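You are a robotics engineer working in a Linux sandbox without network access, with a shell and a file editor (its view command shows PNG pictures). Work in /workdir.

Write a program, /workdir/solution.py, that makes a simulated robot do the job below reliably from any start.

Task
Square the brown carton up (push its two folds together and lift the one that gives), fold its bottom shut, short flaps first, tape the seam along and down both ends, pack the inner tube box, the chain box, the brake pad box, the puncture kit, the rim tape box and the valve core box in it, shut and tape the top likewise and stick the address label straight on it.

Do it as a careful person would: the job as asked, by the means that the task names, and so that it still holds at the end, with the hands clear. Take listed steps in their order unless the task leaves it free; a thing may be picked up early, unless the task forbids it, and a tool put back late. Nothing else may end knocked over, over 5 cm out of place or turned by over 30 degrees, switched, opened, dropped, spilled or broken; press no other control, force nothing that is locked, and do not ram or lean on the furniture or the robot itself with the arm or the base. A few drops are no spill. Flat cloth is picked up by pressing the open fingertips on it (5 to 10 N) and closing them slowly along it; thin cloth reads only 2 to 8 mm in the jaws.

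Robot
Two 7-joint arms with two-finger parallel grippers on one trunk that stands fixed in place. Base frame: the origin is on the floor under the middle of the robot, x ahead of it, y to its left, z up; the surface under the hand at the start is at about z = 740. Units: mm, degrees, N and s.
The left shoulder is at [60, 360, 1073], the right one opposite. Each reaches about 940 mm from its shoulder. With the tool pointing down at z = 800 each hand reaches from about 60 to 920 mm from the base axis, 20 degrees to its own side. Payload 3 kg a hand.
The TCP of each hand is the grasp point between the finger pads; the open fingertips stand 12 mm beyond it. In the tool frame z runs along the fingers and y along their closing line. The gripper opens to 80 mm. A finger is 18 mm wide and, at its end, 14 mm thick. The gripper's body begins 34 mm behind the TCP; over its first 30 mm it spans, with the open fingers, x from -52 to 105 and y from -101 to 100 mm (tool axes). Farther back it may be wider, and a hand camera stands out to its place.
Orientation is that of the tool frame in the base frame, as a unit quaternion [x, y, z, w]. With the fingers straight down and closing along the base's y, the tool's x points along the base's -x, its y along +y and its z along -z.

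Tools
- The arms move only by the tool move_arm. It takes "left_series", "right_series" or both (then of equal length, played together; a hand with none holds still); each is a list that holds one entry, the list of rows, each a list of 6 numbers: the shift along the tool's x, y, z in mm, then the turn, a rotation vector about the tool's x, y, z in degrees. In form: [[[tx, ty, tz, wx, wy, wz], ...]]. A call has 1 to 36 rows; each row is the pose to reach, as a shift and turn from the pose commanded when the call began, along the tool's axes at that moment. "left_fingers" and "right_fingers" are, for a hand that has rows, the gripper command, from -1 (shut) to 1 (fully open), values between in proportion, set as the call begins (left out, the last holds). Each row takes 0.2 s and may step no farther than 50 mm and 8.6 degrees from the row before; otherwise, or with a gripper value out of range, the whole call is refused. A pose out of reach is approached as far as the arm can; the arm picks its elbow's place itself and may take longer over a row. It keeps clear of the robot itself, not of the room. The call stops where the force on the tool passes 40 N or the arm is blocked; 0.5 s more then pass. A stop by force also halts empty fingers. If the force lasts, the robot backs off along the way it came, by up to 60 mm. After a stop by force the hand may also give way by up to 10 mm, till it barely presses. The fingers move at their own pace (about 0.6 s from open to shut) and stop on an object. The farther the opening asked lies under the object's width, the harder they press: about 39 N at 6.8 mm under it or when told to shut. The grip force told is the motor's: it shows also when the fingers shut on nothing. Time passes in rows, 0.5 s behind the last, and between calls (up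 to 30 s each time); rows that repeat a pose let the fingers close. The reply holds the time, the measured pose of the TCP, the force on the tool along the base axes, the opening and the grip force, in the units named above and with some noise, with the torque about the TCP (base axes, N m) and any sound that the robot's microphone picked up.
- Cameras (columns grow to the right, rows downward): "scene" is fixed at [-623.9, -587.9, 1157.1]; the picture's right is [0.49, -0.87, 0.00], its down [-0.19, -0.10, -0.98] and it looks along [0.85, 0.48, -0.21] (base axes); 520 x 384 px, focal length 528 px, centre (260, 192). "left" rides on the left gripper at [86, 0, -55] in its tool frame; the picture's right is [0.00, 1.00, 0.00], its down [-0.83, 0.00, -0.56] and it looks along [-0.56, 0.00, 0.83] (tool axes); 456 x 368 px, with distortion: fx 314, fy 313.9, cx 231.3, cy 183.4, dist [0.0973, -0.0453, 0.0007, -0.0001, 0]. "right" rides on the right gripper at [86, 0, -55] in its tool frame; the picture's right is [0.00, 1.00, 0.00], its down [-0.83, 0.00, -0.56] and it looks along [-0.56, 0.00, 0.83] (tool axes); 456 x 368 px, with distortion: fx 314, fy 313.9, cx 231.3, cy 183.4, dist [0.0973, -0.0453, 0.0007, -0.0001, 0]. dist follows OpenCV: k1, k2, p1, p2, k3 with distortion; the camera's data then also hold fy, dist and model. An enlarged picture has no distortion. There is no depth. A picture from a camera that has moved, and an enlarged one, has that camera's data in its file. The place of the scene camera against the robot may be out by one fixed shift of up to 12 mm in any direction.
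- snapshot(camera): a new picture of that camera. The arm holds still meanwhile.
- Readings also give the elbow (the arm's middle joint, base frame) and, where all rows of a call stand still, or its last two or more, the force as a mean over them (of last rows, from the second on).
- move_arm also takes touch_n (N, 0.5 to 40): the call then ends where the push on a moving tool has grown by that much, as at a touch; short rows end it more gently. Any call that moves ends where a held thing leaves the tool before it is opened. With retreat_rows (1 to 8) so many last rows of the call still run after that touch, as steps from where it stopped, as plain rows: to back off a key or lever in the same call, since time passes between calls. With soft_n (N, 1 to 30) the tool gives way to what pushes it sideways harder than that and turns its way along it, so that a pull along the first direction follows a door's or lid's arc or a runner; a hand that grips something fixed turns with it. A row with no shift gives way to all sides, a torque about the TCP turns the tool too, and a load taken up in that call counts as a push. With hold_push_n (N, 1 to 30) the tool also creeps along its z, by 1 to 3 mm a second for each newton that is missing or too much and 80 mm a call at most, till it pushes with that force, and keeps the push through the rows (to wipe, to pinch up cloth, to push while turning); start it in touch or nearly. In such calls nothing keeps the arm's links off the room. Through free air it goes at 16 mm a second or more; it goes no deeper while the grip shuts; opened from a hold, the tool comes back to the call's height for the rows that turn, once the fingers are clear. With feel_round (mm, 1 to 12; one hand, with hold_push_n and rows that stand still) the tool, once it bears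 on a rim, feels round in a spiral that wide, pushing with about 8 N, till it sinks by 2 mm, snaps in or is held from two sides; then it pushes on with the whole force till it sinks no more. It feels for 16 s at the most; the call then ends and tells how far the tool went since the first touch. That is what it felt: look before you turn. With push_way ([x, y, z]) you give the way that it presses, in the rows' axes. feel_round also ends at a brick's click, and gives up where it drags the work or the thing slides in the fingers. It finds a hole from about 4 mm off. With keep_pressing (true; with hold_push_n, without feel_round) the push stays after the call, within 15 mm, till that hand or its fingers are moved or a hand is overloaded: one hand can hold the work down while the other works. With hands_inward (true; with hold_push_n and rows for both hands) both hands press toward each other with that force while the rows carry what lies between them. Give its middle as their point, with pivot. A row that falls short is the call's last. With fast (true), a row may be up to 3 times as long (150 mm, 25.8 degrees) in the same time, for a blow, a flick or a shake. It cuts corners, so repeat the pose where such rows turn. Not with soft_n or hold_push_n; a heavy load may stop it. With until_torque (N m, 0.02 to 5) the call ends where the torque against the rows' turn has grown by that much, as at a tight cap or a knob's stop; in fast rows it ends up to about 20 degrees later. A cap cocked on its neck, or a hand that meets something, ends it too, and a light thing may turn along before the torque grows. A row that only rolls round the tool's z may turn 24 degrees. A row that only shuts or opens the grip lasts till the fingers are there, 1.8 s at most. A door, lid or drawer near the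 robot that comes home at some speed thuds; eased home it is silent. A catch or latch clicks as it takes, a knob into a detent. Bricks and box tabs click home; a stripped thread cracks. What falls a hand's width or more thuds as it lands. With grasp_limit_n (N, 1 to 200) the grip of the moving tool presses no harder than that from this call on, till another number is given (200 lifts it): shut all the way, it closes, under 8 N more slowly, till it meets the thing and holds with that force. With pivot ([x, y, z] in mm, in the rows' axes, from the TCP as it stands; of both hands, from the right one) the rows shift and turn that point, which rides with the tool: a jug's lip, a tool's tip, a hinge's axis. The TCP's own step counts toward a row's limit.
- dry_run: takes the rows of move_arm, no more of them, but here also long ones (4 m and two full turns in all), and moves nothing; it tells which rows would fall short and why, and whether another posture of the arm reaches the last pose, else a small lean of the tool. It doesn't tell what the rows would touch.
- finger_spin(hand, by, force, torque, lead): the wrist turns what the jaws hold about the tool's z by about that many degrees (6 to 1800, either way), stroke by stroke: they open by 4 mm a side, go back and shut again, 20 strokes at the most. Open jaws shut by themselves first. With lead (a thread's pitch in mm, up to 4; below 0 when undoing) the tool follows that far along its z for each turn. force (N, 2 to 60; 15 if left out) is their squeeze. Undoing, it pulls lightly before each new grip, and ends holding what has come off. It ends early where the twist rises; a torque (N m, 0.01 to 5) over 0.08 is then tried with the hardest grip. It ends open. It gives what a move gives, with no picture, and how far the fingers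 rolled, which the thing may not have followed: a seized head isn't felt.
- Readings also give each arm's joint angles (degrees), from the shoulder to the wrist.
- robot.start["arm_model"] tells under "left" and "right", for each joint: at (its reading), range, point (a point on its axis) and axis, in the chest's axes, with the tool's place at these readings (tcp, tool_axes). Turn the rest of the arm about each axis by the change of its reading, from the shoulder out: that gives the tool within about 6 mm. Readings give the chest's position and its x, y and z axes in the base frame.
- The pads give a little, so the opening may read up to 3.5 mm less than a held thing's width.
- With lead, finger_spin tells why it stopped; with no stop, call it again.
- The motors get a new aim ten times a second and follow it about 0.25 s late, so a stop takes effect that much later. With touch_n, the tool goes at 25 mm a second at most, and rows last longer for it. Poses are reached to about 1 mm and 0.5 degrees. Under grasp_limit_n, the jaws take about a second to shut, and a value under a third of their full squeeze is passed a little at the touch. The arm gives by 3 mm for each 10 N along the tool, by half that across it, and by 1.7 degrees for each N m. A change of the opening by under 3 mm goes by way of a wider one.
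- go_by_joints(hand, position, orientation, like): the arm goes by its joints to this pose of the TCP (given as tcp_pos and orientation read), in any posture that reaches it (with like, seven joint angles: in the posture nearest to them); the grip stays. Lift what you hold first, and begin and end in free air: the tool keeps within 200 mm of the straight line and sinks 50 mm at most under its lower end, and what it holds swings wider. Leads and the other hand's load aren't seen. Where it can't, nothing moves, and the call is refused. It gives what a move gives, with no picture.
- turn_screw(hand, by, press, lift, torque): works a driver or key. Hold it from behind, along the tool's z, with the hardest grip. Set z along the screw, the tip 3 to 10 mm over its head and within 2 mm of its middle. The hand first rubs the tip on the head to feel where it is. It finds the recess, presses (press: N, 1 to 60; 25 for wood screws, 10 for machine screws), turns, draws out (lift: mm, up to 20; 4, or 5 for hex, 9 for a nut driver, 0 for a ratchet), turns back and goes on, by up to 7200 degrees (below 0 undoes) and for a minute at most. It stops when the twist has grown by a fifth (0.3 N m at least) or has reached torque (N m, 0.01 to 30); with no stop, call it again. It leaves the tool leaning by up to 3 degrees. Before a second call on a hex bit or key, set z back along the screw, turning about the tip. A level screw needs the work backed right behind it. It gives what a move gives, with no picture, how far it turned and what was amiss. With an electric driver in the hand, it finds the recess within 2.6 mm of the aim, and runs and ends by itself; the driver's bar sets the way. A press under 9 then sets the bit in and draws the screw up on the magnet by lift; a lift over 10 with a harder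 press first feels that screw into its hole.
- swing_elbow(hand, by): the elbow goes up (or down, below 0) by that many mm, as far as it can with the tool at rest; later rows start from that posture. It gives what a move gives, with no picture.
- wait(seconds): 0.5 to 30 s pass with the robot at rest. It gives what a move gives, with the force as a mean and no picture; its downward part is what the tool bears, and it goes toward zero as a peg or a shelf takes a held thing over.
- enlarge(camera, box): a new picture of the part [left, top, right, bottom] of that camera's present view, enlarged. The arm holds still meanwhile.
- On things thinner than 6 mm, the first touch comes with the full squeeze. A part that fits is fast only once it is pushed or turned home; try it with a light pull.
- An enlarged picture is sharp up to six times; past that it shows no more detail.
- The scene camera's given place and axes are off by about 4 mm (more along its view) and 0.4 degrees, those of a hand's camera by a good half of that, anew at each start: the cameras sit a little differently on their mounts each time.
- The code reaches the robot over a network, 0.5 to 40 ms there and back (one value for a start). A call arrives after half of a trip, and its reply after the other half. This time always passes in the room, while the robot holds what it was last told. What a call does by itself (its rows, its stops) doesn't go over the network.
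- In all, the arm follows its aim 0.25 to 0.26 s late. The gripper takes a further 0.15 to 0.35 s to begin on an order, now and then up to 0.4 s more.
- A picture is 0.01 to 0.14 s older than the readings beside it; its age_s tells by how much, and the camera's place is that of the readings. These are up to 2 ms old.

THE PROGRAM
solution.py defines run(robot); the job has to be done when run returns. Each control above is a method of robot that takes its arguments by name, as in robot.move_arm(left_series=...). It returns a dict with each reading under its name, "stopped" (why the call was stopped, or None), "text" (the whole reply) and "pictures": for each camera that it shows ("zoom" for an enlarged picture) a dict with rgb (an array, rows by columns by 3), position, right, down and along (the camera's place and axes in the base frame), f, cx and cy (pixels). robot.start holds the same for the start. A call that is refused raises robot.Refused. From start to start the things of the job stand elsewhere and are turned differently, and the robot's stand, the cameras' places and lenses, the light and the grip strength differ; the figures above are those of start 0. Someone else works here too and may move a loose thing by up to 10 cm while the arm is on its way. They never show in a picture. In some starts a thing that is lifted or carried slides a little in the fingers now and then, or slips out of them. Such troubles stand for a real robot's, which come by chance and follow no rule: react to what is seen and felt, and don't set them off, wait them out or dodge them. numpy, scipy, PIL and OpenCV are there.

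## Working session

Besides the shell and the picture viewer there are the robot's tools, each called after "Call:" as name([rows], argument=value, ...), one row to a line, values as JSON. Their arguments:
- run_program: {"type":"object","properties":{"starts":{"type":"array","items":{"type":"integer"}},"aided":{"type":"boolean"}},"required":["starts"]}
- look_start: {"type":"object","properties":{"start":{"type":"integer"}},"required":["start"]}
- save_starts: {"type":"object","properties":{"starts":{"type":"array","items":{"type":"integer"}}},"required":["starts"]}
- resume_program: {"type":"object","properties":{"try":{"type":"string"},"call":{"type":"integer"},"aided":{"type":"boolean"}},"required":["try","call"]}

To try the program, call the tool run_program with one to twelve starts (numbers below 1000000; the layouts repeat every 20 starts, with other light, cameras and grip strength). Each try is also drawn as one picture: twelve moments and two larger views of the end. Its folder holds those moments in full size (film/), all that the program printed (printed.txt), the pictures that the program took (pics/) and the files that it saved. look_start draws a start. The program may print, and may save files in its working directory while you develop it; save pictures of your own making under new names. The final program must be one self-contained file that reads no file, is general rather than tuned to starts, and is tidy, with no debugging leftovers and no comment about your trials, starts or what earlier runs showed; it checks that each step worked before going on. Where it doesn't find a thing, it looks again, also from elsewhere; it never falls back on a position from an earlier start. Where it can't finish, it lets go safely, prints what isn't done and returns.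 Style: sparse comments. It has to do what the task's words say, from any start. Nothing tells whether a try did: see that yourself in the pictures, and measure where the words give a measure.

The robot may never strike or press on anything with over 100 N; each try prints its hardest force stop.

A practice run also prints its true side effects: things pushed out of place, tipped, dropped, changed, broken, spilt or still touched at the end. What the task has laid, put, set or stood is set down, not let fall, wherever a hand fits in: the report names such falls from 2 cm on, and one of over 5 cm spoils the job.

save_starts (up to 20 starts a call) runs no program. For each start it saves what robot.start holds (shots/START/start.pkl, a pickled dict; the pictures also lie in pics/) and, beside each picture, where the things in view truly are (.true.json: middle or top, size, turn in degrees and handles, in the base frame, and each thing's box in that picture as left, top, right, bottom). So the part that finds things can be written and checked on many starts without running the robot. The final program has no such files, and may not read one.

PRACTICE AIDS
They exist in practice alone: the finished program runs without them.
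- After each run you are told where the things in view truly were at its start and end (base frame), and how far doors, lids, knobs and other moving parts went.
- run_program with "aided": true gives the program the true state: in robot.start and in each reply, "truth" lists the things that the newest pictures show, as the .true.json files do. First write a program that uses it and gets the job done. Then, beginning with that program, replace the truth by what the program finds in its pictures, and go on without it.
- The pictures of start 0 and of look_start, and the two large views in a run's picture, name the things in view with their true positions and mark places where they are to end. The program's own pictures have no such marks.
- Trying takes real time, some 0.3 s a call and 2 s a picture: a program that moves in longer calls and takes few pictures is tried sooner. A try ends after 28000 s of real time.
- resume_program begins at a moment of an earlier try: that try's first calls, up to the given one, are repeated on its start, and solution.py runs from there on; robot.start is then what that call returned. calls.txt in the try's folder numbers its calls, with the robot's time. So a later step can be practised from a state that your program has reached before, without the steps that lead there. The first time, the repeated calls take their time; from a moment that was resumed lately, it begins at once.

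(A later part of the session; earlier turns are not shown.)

View /workdir/runs/093_start450/v369_gun.png

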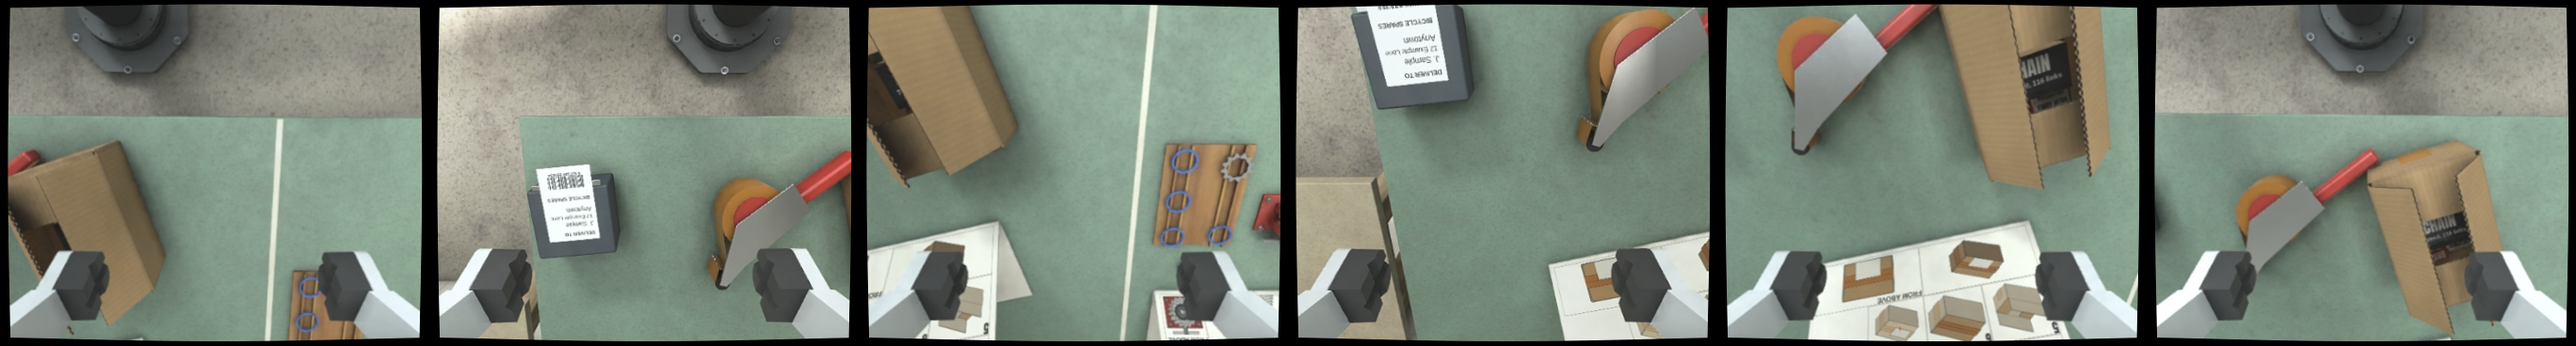

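```bash
cd /workdir; wc -l src/*.py; cat src/f_job.py
```

```text
   163 src/a_geom.py
   314 src/b_arm.py
   220 src/c_vision.py
   244 src/d_things.py
   216 src/e_poses.py
   979 src/f_job.py
    12 src/z_run.py
  2148 total


# ---------------------------------------------------------------- the job

SURVEY = (((440, 330), (440, -300)), ((680, 330), (680, -300)), ((680, 20), None), ((440, 20), None))
SPLAYED, SHUT = -66, 64
FOOT = wire(block((-113.5, 113.5), (-78.5, 78.5), (10,)), 14)
FLAT_MIDDLE = -75 * Y


def place_of(pose):
    return vec(*pose[0][:2], bearing(pose[1][:, 0]))


def hands_at(carton):
    """The hands that take the +y and the -y side of the flat or lying carton."""
    return HANDS if carton[1][1, 1] > -0.4 else HANDS[::-1]


def askew(carton, hands):
    return abs(wrap(place_of(carton)[2] + 180 * (hands != HANDS)))


def box_solid(p):
    return solid(spot(*p[:3]), (-p[3] / 2, p[3] / 2), (-p[4] / 2, p[4] / 2), (0, p[5]))


def feeder_solid(label):
    return solid(spot(*label), (-57, 85), (-60, 60), (0, 75))


def carton_solids(carton, rim, flaps):
    found = [solid(carton, (-114, 114), (-79, 79), (0, rim))]
    for (kind, side), a in zip(FLAPS, flaps):
        hinge, _, along, face = flap_frame(kind, side, rim, a)
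        half = 108 if kind == 'long' else 73
        flap = mul(carton, (hinge, np.column_stack([np.cross(along, face), along, face])))
        found.append(solid(flap, (-half, half), (0, 76), (0, 4)))
    return found


class Job:
    """What is known about the bench, and the steps. Each step looks before it acts and may be run again."""

    def __init__(self, robot):
        self.bot = Robot(robot)
        self.flat = self.tube = self.carton = self.gun = self.label = self.leaflet = self.edge = None
        self.rim, self.flaps = RIM_BOTTOM_UP, vec(0, 0, 0, 0)
        self.goods, self.contents, self.fallen, self.stowed = {}, {}, set(), set()
        self.gun_home = self.handle = self.missed = self.slant = self.stuck_at = None
        self.troubled = 0  # how often the present step has failed
        self.clamped, self.held = False, {}  # held: by hand, the pose and opening with which its load is put back

    # ---- looking

    def scan(self, offset=(0, 0)):
        views = []
        for targets in SURVEY:
            poses = {hand: camera_pose(vec(*np.add(xy, offset), TABLE), -X, 14 + (xy[0] - 440) / 22, 495)
                     for hand, xy in zip(HANDS, targets) if xy}
            views += self.look_from(poses)
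        return views

    def look_from(self, poses):
        self.bot.travel(**poses, gaps=80)
        for hand in poses:
            self.bot.unwind(hand)
        return [self.bot.look(hand) for hand in poses]

    def seek(self, what, finder, *sources):
        """What the finder makes of the first set of views in which it finds the thing."""
        for source in sources:
            found = finder(source())
            if found is not None:
                return found
        raise Unseen(f'the {what} is not to be seen')

    def look_around(self, pose, height, turn=0, distance=430):
        """Pictures from both hands, one on each side of something of that height."""
        return self.look_from({hand: camera_pose(up(pose, height / 2)[0], side * heading(90 + turn), 36, distance)
                               for hand, side in zip(HANDS, (1, -1))})

    def around(self, pose, height):
        return [functools.partial(self.look_around, pose, height, *case) for case in ((0, 430), (-25, 480), (20, 480))]

    def see_flat(self):
        self.flat = spot(*self.seek('flat carton', lambda views: find_flat(views, self.flat[0][:2]),
                                    *self.around((apply(self.flat, FLAT_MIDDLE), None), 0), self.scan))

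    def see_carton(self):
        p = self.seek('carton', lambda views: find_carton(views, self.rim, place_of(self.carton), self.flaps),
                      *self.around(self.carton, self.rim + 40))
        self.carton, self.shear, self.flaps = spot(*p[:3]), p[3], p[4:]

    def find_box(self, name, views, near=None):
        """Looks for a box where it could stand, given the other things on the bench."""
        def is_free(p):
            return (p[0] > self.edge - 20 and np.linalg.norm(p[:2] - self.flat[0][:2]) < 620
                    and clearance(vec(*p[:2], TABLE + 10)[None], self.solids(name, carton=True)) > 4)
        return find_box(views, name, is_free, near, name in self.fallen)

    def close_in(self, what, hand, place, finder, grasp, height, gap):
        """Hovers over a loose thing until it is seen twice in one place, and returns that."""
        def hover(dz, opening):
            pose = grasp(place)
            over = up(pose, dz)
            while clearance(hand_points(over, opening), self.solids(what, carton=True)) < 0:
                over = up(over, 40)
            self.bot.travel(**{hand: over}, gaps=opening, then={hand: [pose]})
            return [self.bot.look(hand)]
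        for looks in range(6):
            before, place = place, self.seek(what, lambda views: finder(views, place),
                                             lambda: hover(height, gap), lambda: hover(300, 80), self.scan)
            if looks and np.linalg.norm(place[:2] - before[:2]) < 3 + 3 * looks:
                return place
        raise Failed(f'the {what} is not seen twice in one place')

    def survey(self):
        scans = [functools.cache(functools.partial(self.scan, offset)) for offset in ((0, 0), (-70, 90), (60, -70))]
        self.edge = find_edge(scans[0]())
        self.flat = spot(*self.seek('flat carton', find_flat, *scans))
        self.gun = self.seek('tape gun', find_gun, *scans)
        self.label = self.seek('address label', find_label, *scans)
        self.leaflet = find_leaflet(scans[0](), self.flat[0][:2] + (290, -40))
        self.goods = {}
        for name in sorted(GOODS, key=lambda name: (GOODS[name][1] is None, -GOODS[name][0][0])):
            self.goods[name] = self.seek(name, functools.partial(self.find_box, name), *scans)

    # ---- planning

    def solids(self, but=None, carton=False):
        """The things that stand on the bench."""
        gun = gun_pose(self.gun)
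        found = [box_solid(p) for name, p in self.goods.items() if name != but]
        found.append(feeder_solid(self.label))
        if but != 'tape gun':
            found += [solid(gun, (-295, -163), (19, 41), (-30, 13)),
                      solid(gun, (-70, 14), (-14, 22), (-30, 28)),
                      solid(gun, (-175, -60), (15, 75), (-30, -26)),
                      solid(gun, (-105, -105), (57, 57), (-30, 28), 52.5)]
        if self.leaflet is not None:
            found.append(solid(mul(spot(*self.leaflet), (0 * Z, rot(Y, 36))), (0, 200), (-230, 230), (0, 330)))
        if carton and self.carton is None:
            found.append(solid(self.flat, (-127, 127), (-260, 110), (0, 20)))
        elif carton:
            found += carton_solids(self.carton, self.rim, self.flaps)
        return found

    def best_place(self, places, work, hands=HANDS, more=lambda place: 0):
        """Of (cost, place) pairs, the place at which the hands reach the poses of `work` with the most room."""
        places, solids = sorted(places, key=lambda pair: pair[0])[:400], self.solids()
        strain = sum(self.bot.arm[hand].postures([mul(place, pose) for _, place in places for pose in poses])[1]
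                     .reshape(len(places), -1).max(1) for hand, poses in zip(hands, work))
        points = np.vstack([hand_points(pose, 80) for poses in work for pose in poses])

        def troubles(place):
            yield crowding(apply(place, points), solids)
            yield more(place)
        return choose([(cost + extra, place) for (cost, place), extra in zip(places, strain)], troubles)[1]

    def plan(self, now, yaws, work, more=lambda place: 0):
        """A free place on the bench for the standing carton, near `now`."""
        def cost(place):
            foot = apply(place, FOOT)
            return (0.01 * np.linalg.norm(place[0] - now[0]) + crowding(foot, solids, 28)
                    + max(0, self.edge + 5 - foot[:, 0].min()) / 6)
        solids, xs = self.solids(), np.arange(max(self.edge + 60, 380), 660, 22)
        places = [spot(*p) for p in itertools.product(xs, range(-132, 201, 22), yaws)]
        return self.best_place([(cost(place), place) for place in places], work, more=more)

    def plan_drag(self):
        """The way along which to slide the flat carton so that the fingers get at its folds."""
        flat, solids, foot = self.flat, self.solids(), underside(0, 0)
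        room = min(clearance(apply(flat, foot), solids), 10)

        def way(goal):
            return [between(flat, goal, k, FLAT_MIDDLE) for k in np.linspace(0, 1, 6)]

        def troubles(goal):
            yield max(0, self.edge + 30 - apply(goal, block((0,), (-260, 110), (0,)))[:, 0].min()) / 3
            yield from (max(0, room - clearance(apply(place, foot), solids)) ** 2 for place in way(goal)[::-1])
            yield self.plan_touch(goal)[0] + askew(goal, hands_at(flat)) / 12
        moves = itertools.product(range(-60, 61, 20), range(-48, 49, 12), range(-18, 19, 6))
        return way(choose([(4 * any((dx, dy, turn)) + np.hypot(dx, dy) / 25 + abs(turn) / 15,
                            touch(apply(flat, FLAT_MIDDLE) + (dx, dy, 0), rot(Z, turn) @ flat[1], FLAT_MIDDLE))
                           for dx, dy, turn in moves], troubles)[1])

    def plan_tube(self, touches):
        """Where the carton is to lie once it is squared."""
        flat, solids, foot = self.flat, self.solids(), underside(90, 0)
        hands = hands_at(flat)

        def cost(place):
            return (np.linalg.norm(place[0] - apply(flat, -80 * Y)) / 60 + angle(place[1].T @ flat[1]) / 40
                    + askew(place, hands) / 12 + crowding(apply(place, foot), solids)
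                    + max(0, self.edge + 70 - place[0][0]) / 3)

        def swept(a, tip):
            fingers = [hand_points(on_fold(side, *touches, a, tip, 0), 50 - 30 * side) for side in (1, -1)]
            return np.vstack([underside(a, tip), *fingers])

        def on_the_way(place):
            return max(crowding(apply(sliding(flat, place, a), points), solids, 8) for a, points in passing)
        passing = [(a, swept(a, tip)) for a, tip, _ in opening_steps()[10::3]]
        moves = itertools.product(range(-150, 151, 25), range(-175, -24, 25), range(-63, 64, 9))
        places = [mul(flat, spot(*move, 0)) for move in moves]
        work = joined(both(on_fold, (*touches, *LOWERING[0]), (*touches, *LOWERING[-1])),
                      both(on_tube, (-18, (-30, -30))))
        return self.best_place([(cost(place), place) for place in places], work, hands, on_the_way)

    def plan_touch(self, flat):
        """The cost of, and the place and twist for, the fingers at the folds of the flat carton."""
        solids = self.solids()

        def crowded(touches):
            for side, gap, weight in ((-1, 80, 0.5), (1, 40, 0.25)):
                yield crowding(hand_points(mul(flat, on_fold(side, *touches, 2, 0, -6)), gap), solids, 10) * weight
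        options = itertools.product((-40, -25, -10, 15, 40), (-50, -25, 0, 25, 50))
        return choose([(abs(x + 10) / 30 + abs(twist) / 15, (x, twist)) for x, twist in options], crowded)

    def station(self):
        """The place at which the long flaps are folded and the seam is taped."""
        rim = self.rim
        rolling = [taping(rim, *case) for case in ((150, 30, 0), (140, -52, 0), (-127, -60, 56), (-160, 83, 20))]
        work = joined(both(on_end, (-20, rim - 27, 15)), both(on_long, (rim, min(self.flaps[2:]), 0, 30), (rim, 90)),
                      [[on_seam(rim, 0), beside_seam(rim, 0)], [gun_ready(rim), *rolling]])
        hand = hand_points(self.gun_grasp(self.gun), 55)
        gun = apply(taping(rim, 145, -52, 0), GUN_POINTS)
        solids = self.solids()

        def more(place):
            return (crowding(hand, [solid(place, (-114, 114), (-79, 79), (0, rim + 60))], 20)
                    + crowding(apply(place, gun), solids) + abs(bearing(place[1][:, 0]) - 36) / 8)
        return self.plan(self.carton, range(18, 55, 6), work, more)

    # ---- taking and leaving things

    def squeeze(self):
        """The force with which the hands press toward each other."""
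        bot = self.bot
        return (bot.force('left') - bot.force('right')) @ unit(bot.aim['left'][0] - bot.aim['right'][0]) / 2

    def clamp(self, carton, grip, later, hands=HANDS, gap=80, lift=0):
        """Takes the carton between both hands with grip(side, press), and returns their poses in its frame."""
        def at(press, dz=0):
            return dict(zip(hands, carried(both(grip, (press,)), up(carton, dz))))
        self.bot.travel(**{hand: poses[0] for hand, poses in at(-18).items()}, gaps=gap,
                        then=dict(zip(hands, carried(both(grip, (2,)), carton, *later))))
        press, dz = 2, 0
        while press < 16:
            self.bot.move(**at(press, dz), step=8, hold=2)
            self.clamped = self.squeeze() > 4
            if self.squeeze() < 11:
                press += (13.5 - self.squeeze()) / 3.2
            elif dz < lift:
                dz = lift
            else:
                return both(grip, (press,))
        raise Failed('the hands do not get hold of the carton')

    def bear(self, *ways, **options):
        """Moves the hands that hold the carton."""
        self.bot.move(*ways, **options)
        if self.squeeze() < 2.5:
            self.clamped = False
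            raise Failed('the carton has slipped out of the hands')

    def set_down(self, place, held, clear):
        self.bot.move(*carried(held, up(place, 7)), step=20)
        self.bot.move(*carried(held, place), step=3, hold=1)
        self.clamped = False
        self.bot.move(*carried(clear, place), step=7)

    def drag(self, way):
        """Slides the flat carton with the fingertips pressed on it."""
        bot, hands = self.bot, hands_at(self.flat)

        def on(presses, *places):
            return {hand: [mul(place, on_flat(side, press)) for place in places]
                    for hand, side, press in zip(hands, (1, -1), presses)}
        presses = np.zeros(2)
        bot.travel(**{hand: poses[0] for hand, poses in on(presses - 25, self.flat).items()},
                   gaps=80, then=on(presses, *way))
        for _ in range(3):
            bot.move(**on(presses, self.flat), step=6, hold=2)
            presses += [(6 - bot.force(hand)[2]) / 3.3 for hand in hands]
        bot.move(**on(presses, *way), step=10, turn=3, hold=1)
        self.flat = way[-1]
        bot.move(**on(presses - 30, self.flat), step=15)

    def slide(self, hand, begin, end, gap):
        """Slides a thing over the bench with the fingertips pressed on it."""
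        bot = self.bot
        bot.travel(**{hand: up(begin, 25)}, gaps=gap, then={hand: [begin, end]})
        bot.move(**{hand: up(begin, -10)}, step=4, touch_n=3)
< truncated lines 305-696 >
...ef tape(self):
        """Tapes the seam; a strip that turns out incomplete gets another one over it."""
        if min(self.flaps[2:]) < 33:
            self.fold_longs()
        if min(self.flaps[2:]) < SHUT or not self.is_taped():
            if self.troubled:
                self.stand_by()
                self.see_gun()
                self.to_station()
            self.take_gun()
            self.lay_tape()
            self.flaps[:] = 90
            self.put_gun_back()
            if not self.is_taped():
                raise Failed('the tape does not run along the seam and down both ends')
        self.see_carton()
        if min(self.flaps[2:]) < SHUT:
            raise Failed('the tape does not hold the flaps shut')
        with contextlib.suppress(Failed):
            self.attempt('put the tape gun back', self.put_gun_back, 3)

    def is_taped(self):
        views = self.look_around(self.carton, self.rim, place_of(self.carton)[2] - 78, 400)
        return tape_contrast(views, self.carton, self.rim) > 0.1

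    def turn_over(self):
        """Turns the carton upright, and sets it down where the goods can be reached beside its open flaps."""
        rim, stay = RIM_UPRIGHT, (0 * Z, np.eye(3))
        if self.rim == rim:
            return

        def turning(k, press=-15):
            carton, tilt = flipping(stay, stay, k)
            carton = up(carton, {0: END_GRIP - 190, 1: -11 - END_GRIP}.get(k, 0))
            return carried(both(on_end, (press, END_GRIP, tilt)), carton)
        work = joined(both(on_end, (-20, self.rim - 27, 15)), turning(0), turning(0.5))
        self.carry(self.plan(self.carton, range(78, 103, 12), work))
        self.see_carton()
        work = joined(turning(1), both(in_flap, ('long', 0, 12), ('long', 115), ('short', 0, 12), ('short', 120)),
                      both(on_short, (rim, SPLAYED, 0, 20), (rim, 135)),
                      [[box_release(name, size) for name, (size, _) in GOODS.items()][::2], []])
        grasps = [self.grasps(name, p) for name, p in self.goods.items()]

        def in_the_way(place):
            solids = carton_solids(place, rim, [SPLAYED - 6] * 4)
            return sum(choose(options, lambda option: [crowding(option[1], solids, 25)])[0] for options in grasps) / 2
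        goal = self.plan(self.carton, range(66, 103, 12), work, in_the_way)
        held = self.clamp(self.carton, lambda side, press: on_end(side, press, END_GRIP, 54), [])
        press = 113.5 - apply(held[0][0], (-9, 0, 12))[0]
        way = [carried(both(on_end, (press, END_GRIP, tilt)), carton)
               for carton, tilt in (flipping(self.carton, goal, k) for k in np.linspace(0, 1, 25))]
        self.bear(*joined(*way), turn=6)
        self.carton, self.rim, self.flaps, self.bot.above = goal, rim, vec(0, 0, 0, 0), TABLE + 205
        self.set_down(mul(goal, (178 * Z, rot(X, 180))), *(both(on_end, (p, END_GRIP, 116)) for p in (press, -25)))
        self.see_carton()

    def splay(self):
        """Bends the top flaps outward, out of the way of the hand."""
        for kind, end in (('long', 115), ('short', 120)):
            self.start_at(in_flap, (kind, 0, 12), (kind, end), 26)
            self.sweep(in_flap, [(kind, a) for a in (*range(0, end, 10), end)], step=12, hold=2)
            self.sweep(in_flap, [(kind, a) for a in range(end, 40, -15)], step=25)
        self.flaps[:] = SPLAYED
        self.see_carton()
        if max(self.flaps) > -45:
            raise Failed('the top flaps do not stay open')

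    def grasps(self, name, p, pitches=(0,)):
        """The ways to take a box, as (cost, (pose, points that the hand passes)), the carton left aside."""
        size, solids, arm = p[3:], self.solids(name), self.bot.arm['left']
        middle, turns = vec(*p[:2], TABLE + size[2] / 2), (0, 90, 180, 270) if size[0] == size[1] else (90, 270)
        cases = list(itertools.product(turns, (0, -8, 8, -15, 15), pitches))
        poses = [mul((middle, rot(Z, p[2] + turn) @ rot(Y, roll)), box_grasp(name, size, pitch))
                 for turn, roll, pitch in cases]
        strain = arm.strain([up(pose, dz) for pose in poses for dz in (0, 70)]).reshape(-1, 2).max(1)
        points = [np.vstack([hand_points(up(pose, dz), size[1] + 14) for dz in (0, 30, 60, 90)]) for pose in poses]
        return [(abs(roll) / 4 + abs(pitch) + more + crowding(option[1], solids, 8), option)
                for (_, roll, pitch), more, option in zip(cases, strain, zip(poses, points))]

    def plan_grasp(self, name, p):
        solids, arm = carton_solids(self.carton, self.rim, self.flaps), self.bot.arm['left']
        twist = arm.split(mul(self.carton, box_release(name, p[3:])))[2]

        def troubles(option):
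            yield crowding(option[1], solids)
            yield abs(arm.split(option[0])[2] - twist) / 200
        for pitches in ((0,), (0, -8, 8, -16, 16)):
            cost, (grasp, _) = choose(self.grasps(name, p, pitches), troubles)
            if cost < 25:
                break
        return grasp

    def see_box(self, name):
        p, height = self.goods[name], 150 if name in self.fallen else 45
        self.goods[name] = self.close_in(name, 'left', p, functools.partial(self.find_box, name),
                                         functools.partial(self.plan_grasp, name), height, min(80, p[4] + 16))

    def is_packed(self, name):
        """Whether more of the box's colour shows in the carton than did after the box before."""
        self.bot.travel(left=camera_pose(self.carton[0], self.carton[1][:, 1], 8, 400), gaps=80)
        areas, hue = colours_inside(self.bot.look('left'), self.carton), GOODS[name][1]
        if areas[hue] < self.contents.get(hue, 0) + 250:
            return False
        self.contents = areas
        return True

    def lay_flat(self, name):
        """Pushes over a box that has come to stand on its side or end."""
        p, solids = self.goods[name], self.solids(name, carton=True)
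        grasp, box = self.plan_grasp(name, p), spot(*p[:3])

        def push(side):
            # The finger rises with the box; on a level path it would only slide it.
            return [shift(grasp, box[1] @ (0, side * y, z)) for y, z in ((6, 0), (20, 9), (p[4] + 28, 9))]

        def troubles(side):
            lying = apply(box, wire(block((-p[3] / 2, p[3] / 2), (0, side * (p[4] / 2 + p[5])), (10, p[4]))))
            yield crowding(lying, solids) + max(0, self.edge + 20 - lying[:, 0].min())
            yield crowding(hand_points(push(side)[-1], p[4] + 18), solids)
            yield self.bot.arm['left'].strain(push(side)).max()
        inward = np.sign(apply(inv(box), self.carton[0])[1])
        side = choose([(0, inward), (5, -inward)], troubles)[1]
        self.reach(name, 'left', grasp, p[4] + 18)
        self.bot.move(left=push(side), step=5, touch_n=9)
        self.bot.move(left=up(self.bot.aim['left'], 60))
        self.see_box(name)

    def draw_in(self, name):
        """Slides a box toward the middle of the bench, away from what keeps the fingers off it."""
        p, solids = self.goods[name], self.solids(name, carton=True)
        top, inward = touch(vec(*p[:2], TABLE + p[5]), self.plan_grasp(name, p)[1]), bearing(self.flat[0][:2] - p[:2])
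        corners = apply(spot(*p[:3]), wire(block((-p[3] / 2, p[3] / 2), (-p[4] / 2, p[4] / 2), (10,))))

        def troubles(by):
            yield crowding(corners + by, solids, 25) + max(0, self.edge + 20 - (corners + by)[:, 0].min())
            yield crowding(hand_points(shift(top, by), p[4] + 18), solids)
        by = choose([(abs(a) / 10, 45 * heading(inward + a)) for a in range(-100, 101, 25)], troubles)[1]
        self.slide('left', top, shift(top, by), 6)
        p[:2] += by[:2]
        self.see_box(name)

    def pack(self, name):
        if not is_near(self.bot.aim['right'], PARKED['right'], 20, 20):
            self.bot.travel(right=PARKED['right'])
        try:
            self.see_box(name)
        except Unseen:
            # A box that has left the fingers and is nowhere on the bench may lie in the carton.
            if name not in self.stowed and not (name in self.fallen and self.is_packed(name)):
                raise
        else:
            if self.goods[name][5] > GOODS[name][0][2] + 20:
                self.lay_flat(name)
            elif self.missed is not None and np.linalg.norm(self.goods[name][:2] - self.missed) < 10:
                self.draw_in(name)
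            p = self.goods[name]
            grasp, self.missed = self.plan_grasp(name, p), p[:2].copy()
            self.reach(name, 'left', grasp, p[4] + 18, 9 if name in self.fallen else 6)
            self.grip(name, 'left', p[4] - 1, p[4] + 18)
            self.missed = None
            self.held['left'] = grasp, p[4] + 18
            self.put('left', mul(self.carton, box_release(name, p[3:])), p[4] + 8, 45)
            self.stowed.add(name)
            if not self.is_packed(name):
                self.fallen.add(name)
                raise Failed(f'the {name} does not show in the carton')
        del self.goods[name]

    def take_label(self):
        bot = self.bot

        def over_label(distance):
            bot.travel(right=camera_pose(vec(*self.label[:2], LABEL_Z), -X, 25, distance), gaps=80)
            return [bot.look('right')]

        def peel(slant, *cases):
            return [mul(spot(*self.label, LABEL_Z), on_label((x - 57, 0, z), slant)) for x, z in cases]

        def strain(slant):
            way = peel(slant, (45, 90), (-8, 23), (14, 3))
            return bot.arm['right'].follow(bot.arm['right'].descend(way[:1], [LABEL_GRIP_SEED])[0], way)
        try:
            self.label = self.seek('address label', lambda views: find_label(views, self.label),
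                                   lambda: over_label(260), lambda: over_label(400))
        except Unseen:
            if self.slant is None:
                raise
            # A label that is neither on the feeder nor on the carton still sticks to a finger.
            bot.go('right', peel(self.slant, (60, 220))[0], LABEL_GRIP_SEED)
            for gap in (30, 14, 7, 0):
                bot.move(gaps={'right': gap}, hold=2)
            return
        slant = self.slant = choose([(0, 45), (12, 36)], strain)[1]
        bot.go('right', peel(slant, (45, 90))[0], LABEL_GRIP_SEED)
        bot.move(right=peel(slant, (-8, 23), (-4, 3), (14, 3)), gaps=44, step=15)
        for x, z, gap in ((14, 3, 24), (16, 9, 14), (19, 17, 8), (27, 28, 7), (29, 31, 0)):
            bot.move(right=peel(slant, (x, z)), gaps=gap, hold=2)
        bot.move(right=peel(slant, (28, 43), (40, 73), (60, 113), (60, 220)), step=10)

    def is_labelled(self):
        with contextlib.suppress(Unseen):
            self.stuck_at = self.seek('address label',
                                      lambda views: find_label(views, place_of(self.carton), TABLE + LID),
                                      *self.around(self.carton, self.rim))
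        return self.stuck_at is not None

    def stick_label(self):
        """Lays the label beside the seam, its far end first, and holds it there while the fingers let go."""
        bot, carton = self.bot, self.carton

        def lay(*cases):
            return [mul(carton, on_label((x, -33, LID + z), self.slant, curl)) for x, z, curl in cases]

        def press(dz):
            return mul(carton, rest(lean(Y, 50), -19, 19, vec(37, -22, LID + dz), Z))
        if self.slant is not None and self.is_labelled():
            return
        self.take_label()
        bot.travel(left=mul(carton, (vec(37, 150, 210), lean(Y, 50))), gaps=10)
        bot.move(right=lay((13, 170, 52), (13, 100, 52)), step=25)
        bot.move(right=lay((13, 87, 52), (-11, 68, 54), (-24, 44, 58), (-28, 31, 58)), step=5, hold=1)
        bot.move(left=[mul(carton, (vec(37, 80, 170), lean(Y, 50))), press(15)])
        bot.move(left=press(-4), step=3, hold=1)
        bot.move(gaps={'right': 26}, hold=2)
        bot.move(right=shift(bot.aim['right'], carton[1] @ (-20, -60, 2)), step=4)
        bot.move(left=press(60), right=up(bot.aim['right'], 150))
        if not self.is_labelled():
            raise Failed('the label is not to be seen on the carton')

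    def rub_label(self):
        yaw = place_of(self.carton)[2]
        label = spot(*self.stuck_at[:2], yaw)

        def dab(x, *heights):
            return [mul(label, rest(lean(Y, 0), -19, 19, vec(x, 0, LID + dz), Z)) for dz in heights]
        self.bot.travel(*dab(36, 40), PARKED['right'], gaps=10)
        for x in (36, 0, -36):
            self.bot.move(left=dab(x, 12, 6, 3, 1, -1, -4), step=12, hold=1)
            self.bot.move(left=dab(x, 12), step=8)
        self.see_carton()
        if abs(wrap(self.stuck_at[2] - yaw, 90)) > 8:
            raise Failed('the label is crooked')

    def recover(self, trouble):
        """Notes where a dropped thing has to be looked for, frees the hands and looks at the carton again."""
        if isinstance(trouble, Dropped):
            hand = 'left' if 'left hand' in str(trouble) else 'right'
            below = self.bot.pose(hand)
            if self.held.pop(hand, None) and hand == 'right':
                self.gun = vec(*mul(below, inv(GUN_GRIP))[0][:2], self.gun[2], 0, 0)
            elif hand == 'left':
                name = next(name for name in GOODS if name in self.goods)
                self.goods[name][:2] = below[0][:2]
                self.fallen.add(name)
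        self.let_go()
        if self.carton is not None:
            self.see_carton()
        elif self.tube is not None:
            with contextlib.suppress(Failed):
                self.see_tube()

    def attempt(self, name, step, tries=5):
        trouble = None
        for self.troubled in range(tries):
            try:
                if trouble:
                    self.recover(trouble)
                return step()
            except TROUBLES as new:
                trouble = new
                print(f'{name}: {trouble}')
        with contextlib.suppress(*TROUBLES):
            self.recover(trouble)
        raise Failed(trouble)

    def closing(self, side):
        return [(f'fold the short {side} flaps', self.fold_shorts),
                ('move it within reach of the tape gun', self.to_station),
                (f'fold the long {side} flaps', self.fold_longs),
                (f'tape the {side}', self.tape)]

    def steps(self):
        return [('find the things', self.survey),
                ('square the carton', self.square),
                ('stand it bottom up', self.stand_up),
                *self.closing('bottom'),
                ('turn it upright', self.turn_over),
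                ('open the top flaps', self.splay),
                *((f'pack the {name}', functools.partial(self.pack, name)) for name in GOODS),
                ('look at the carton', self.see_carton),
                *self.closing('top'),
                ('stick the label on', self.stick_label),
                ('press the label down', self.rub_label)]
```

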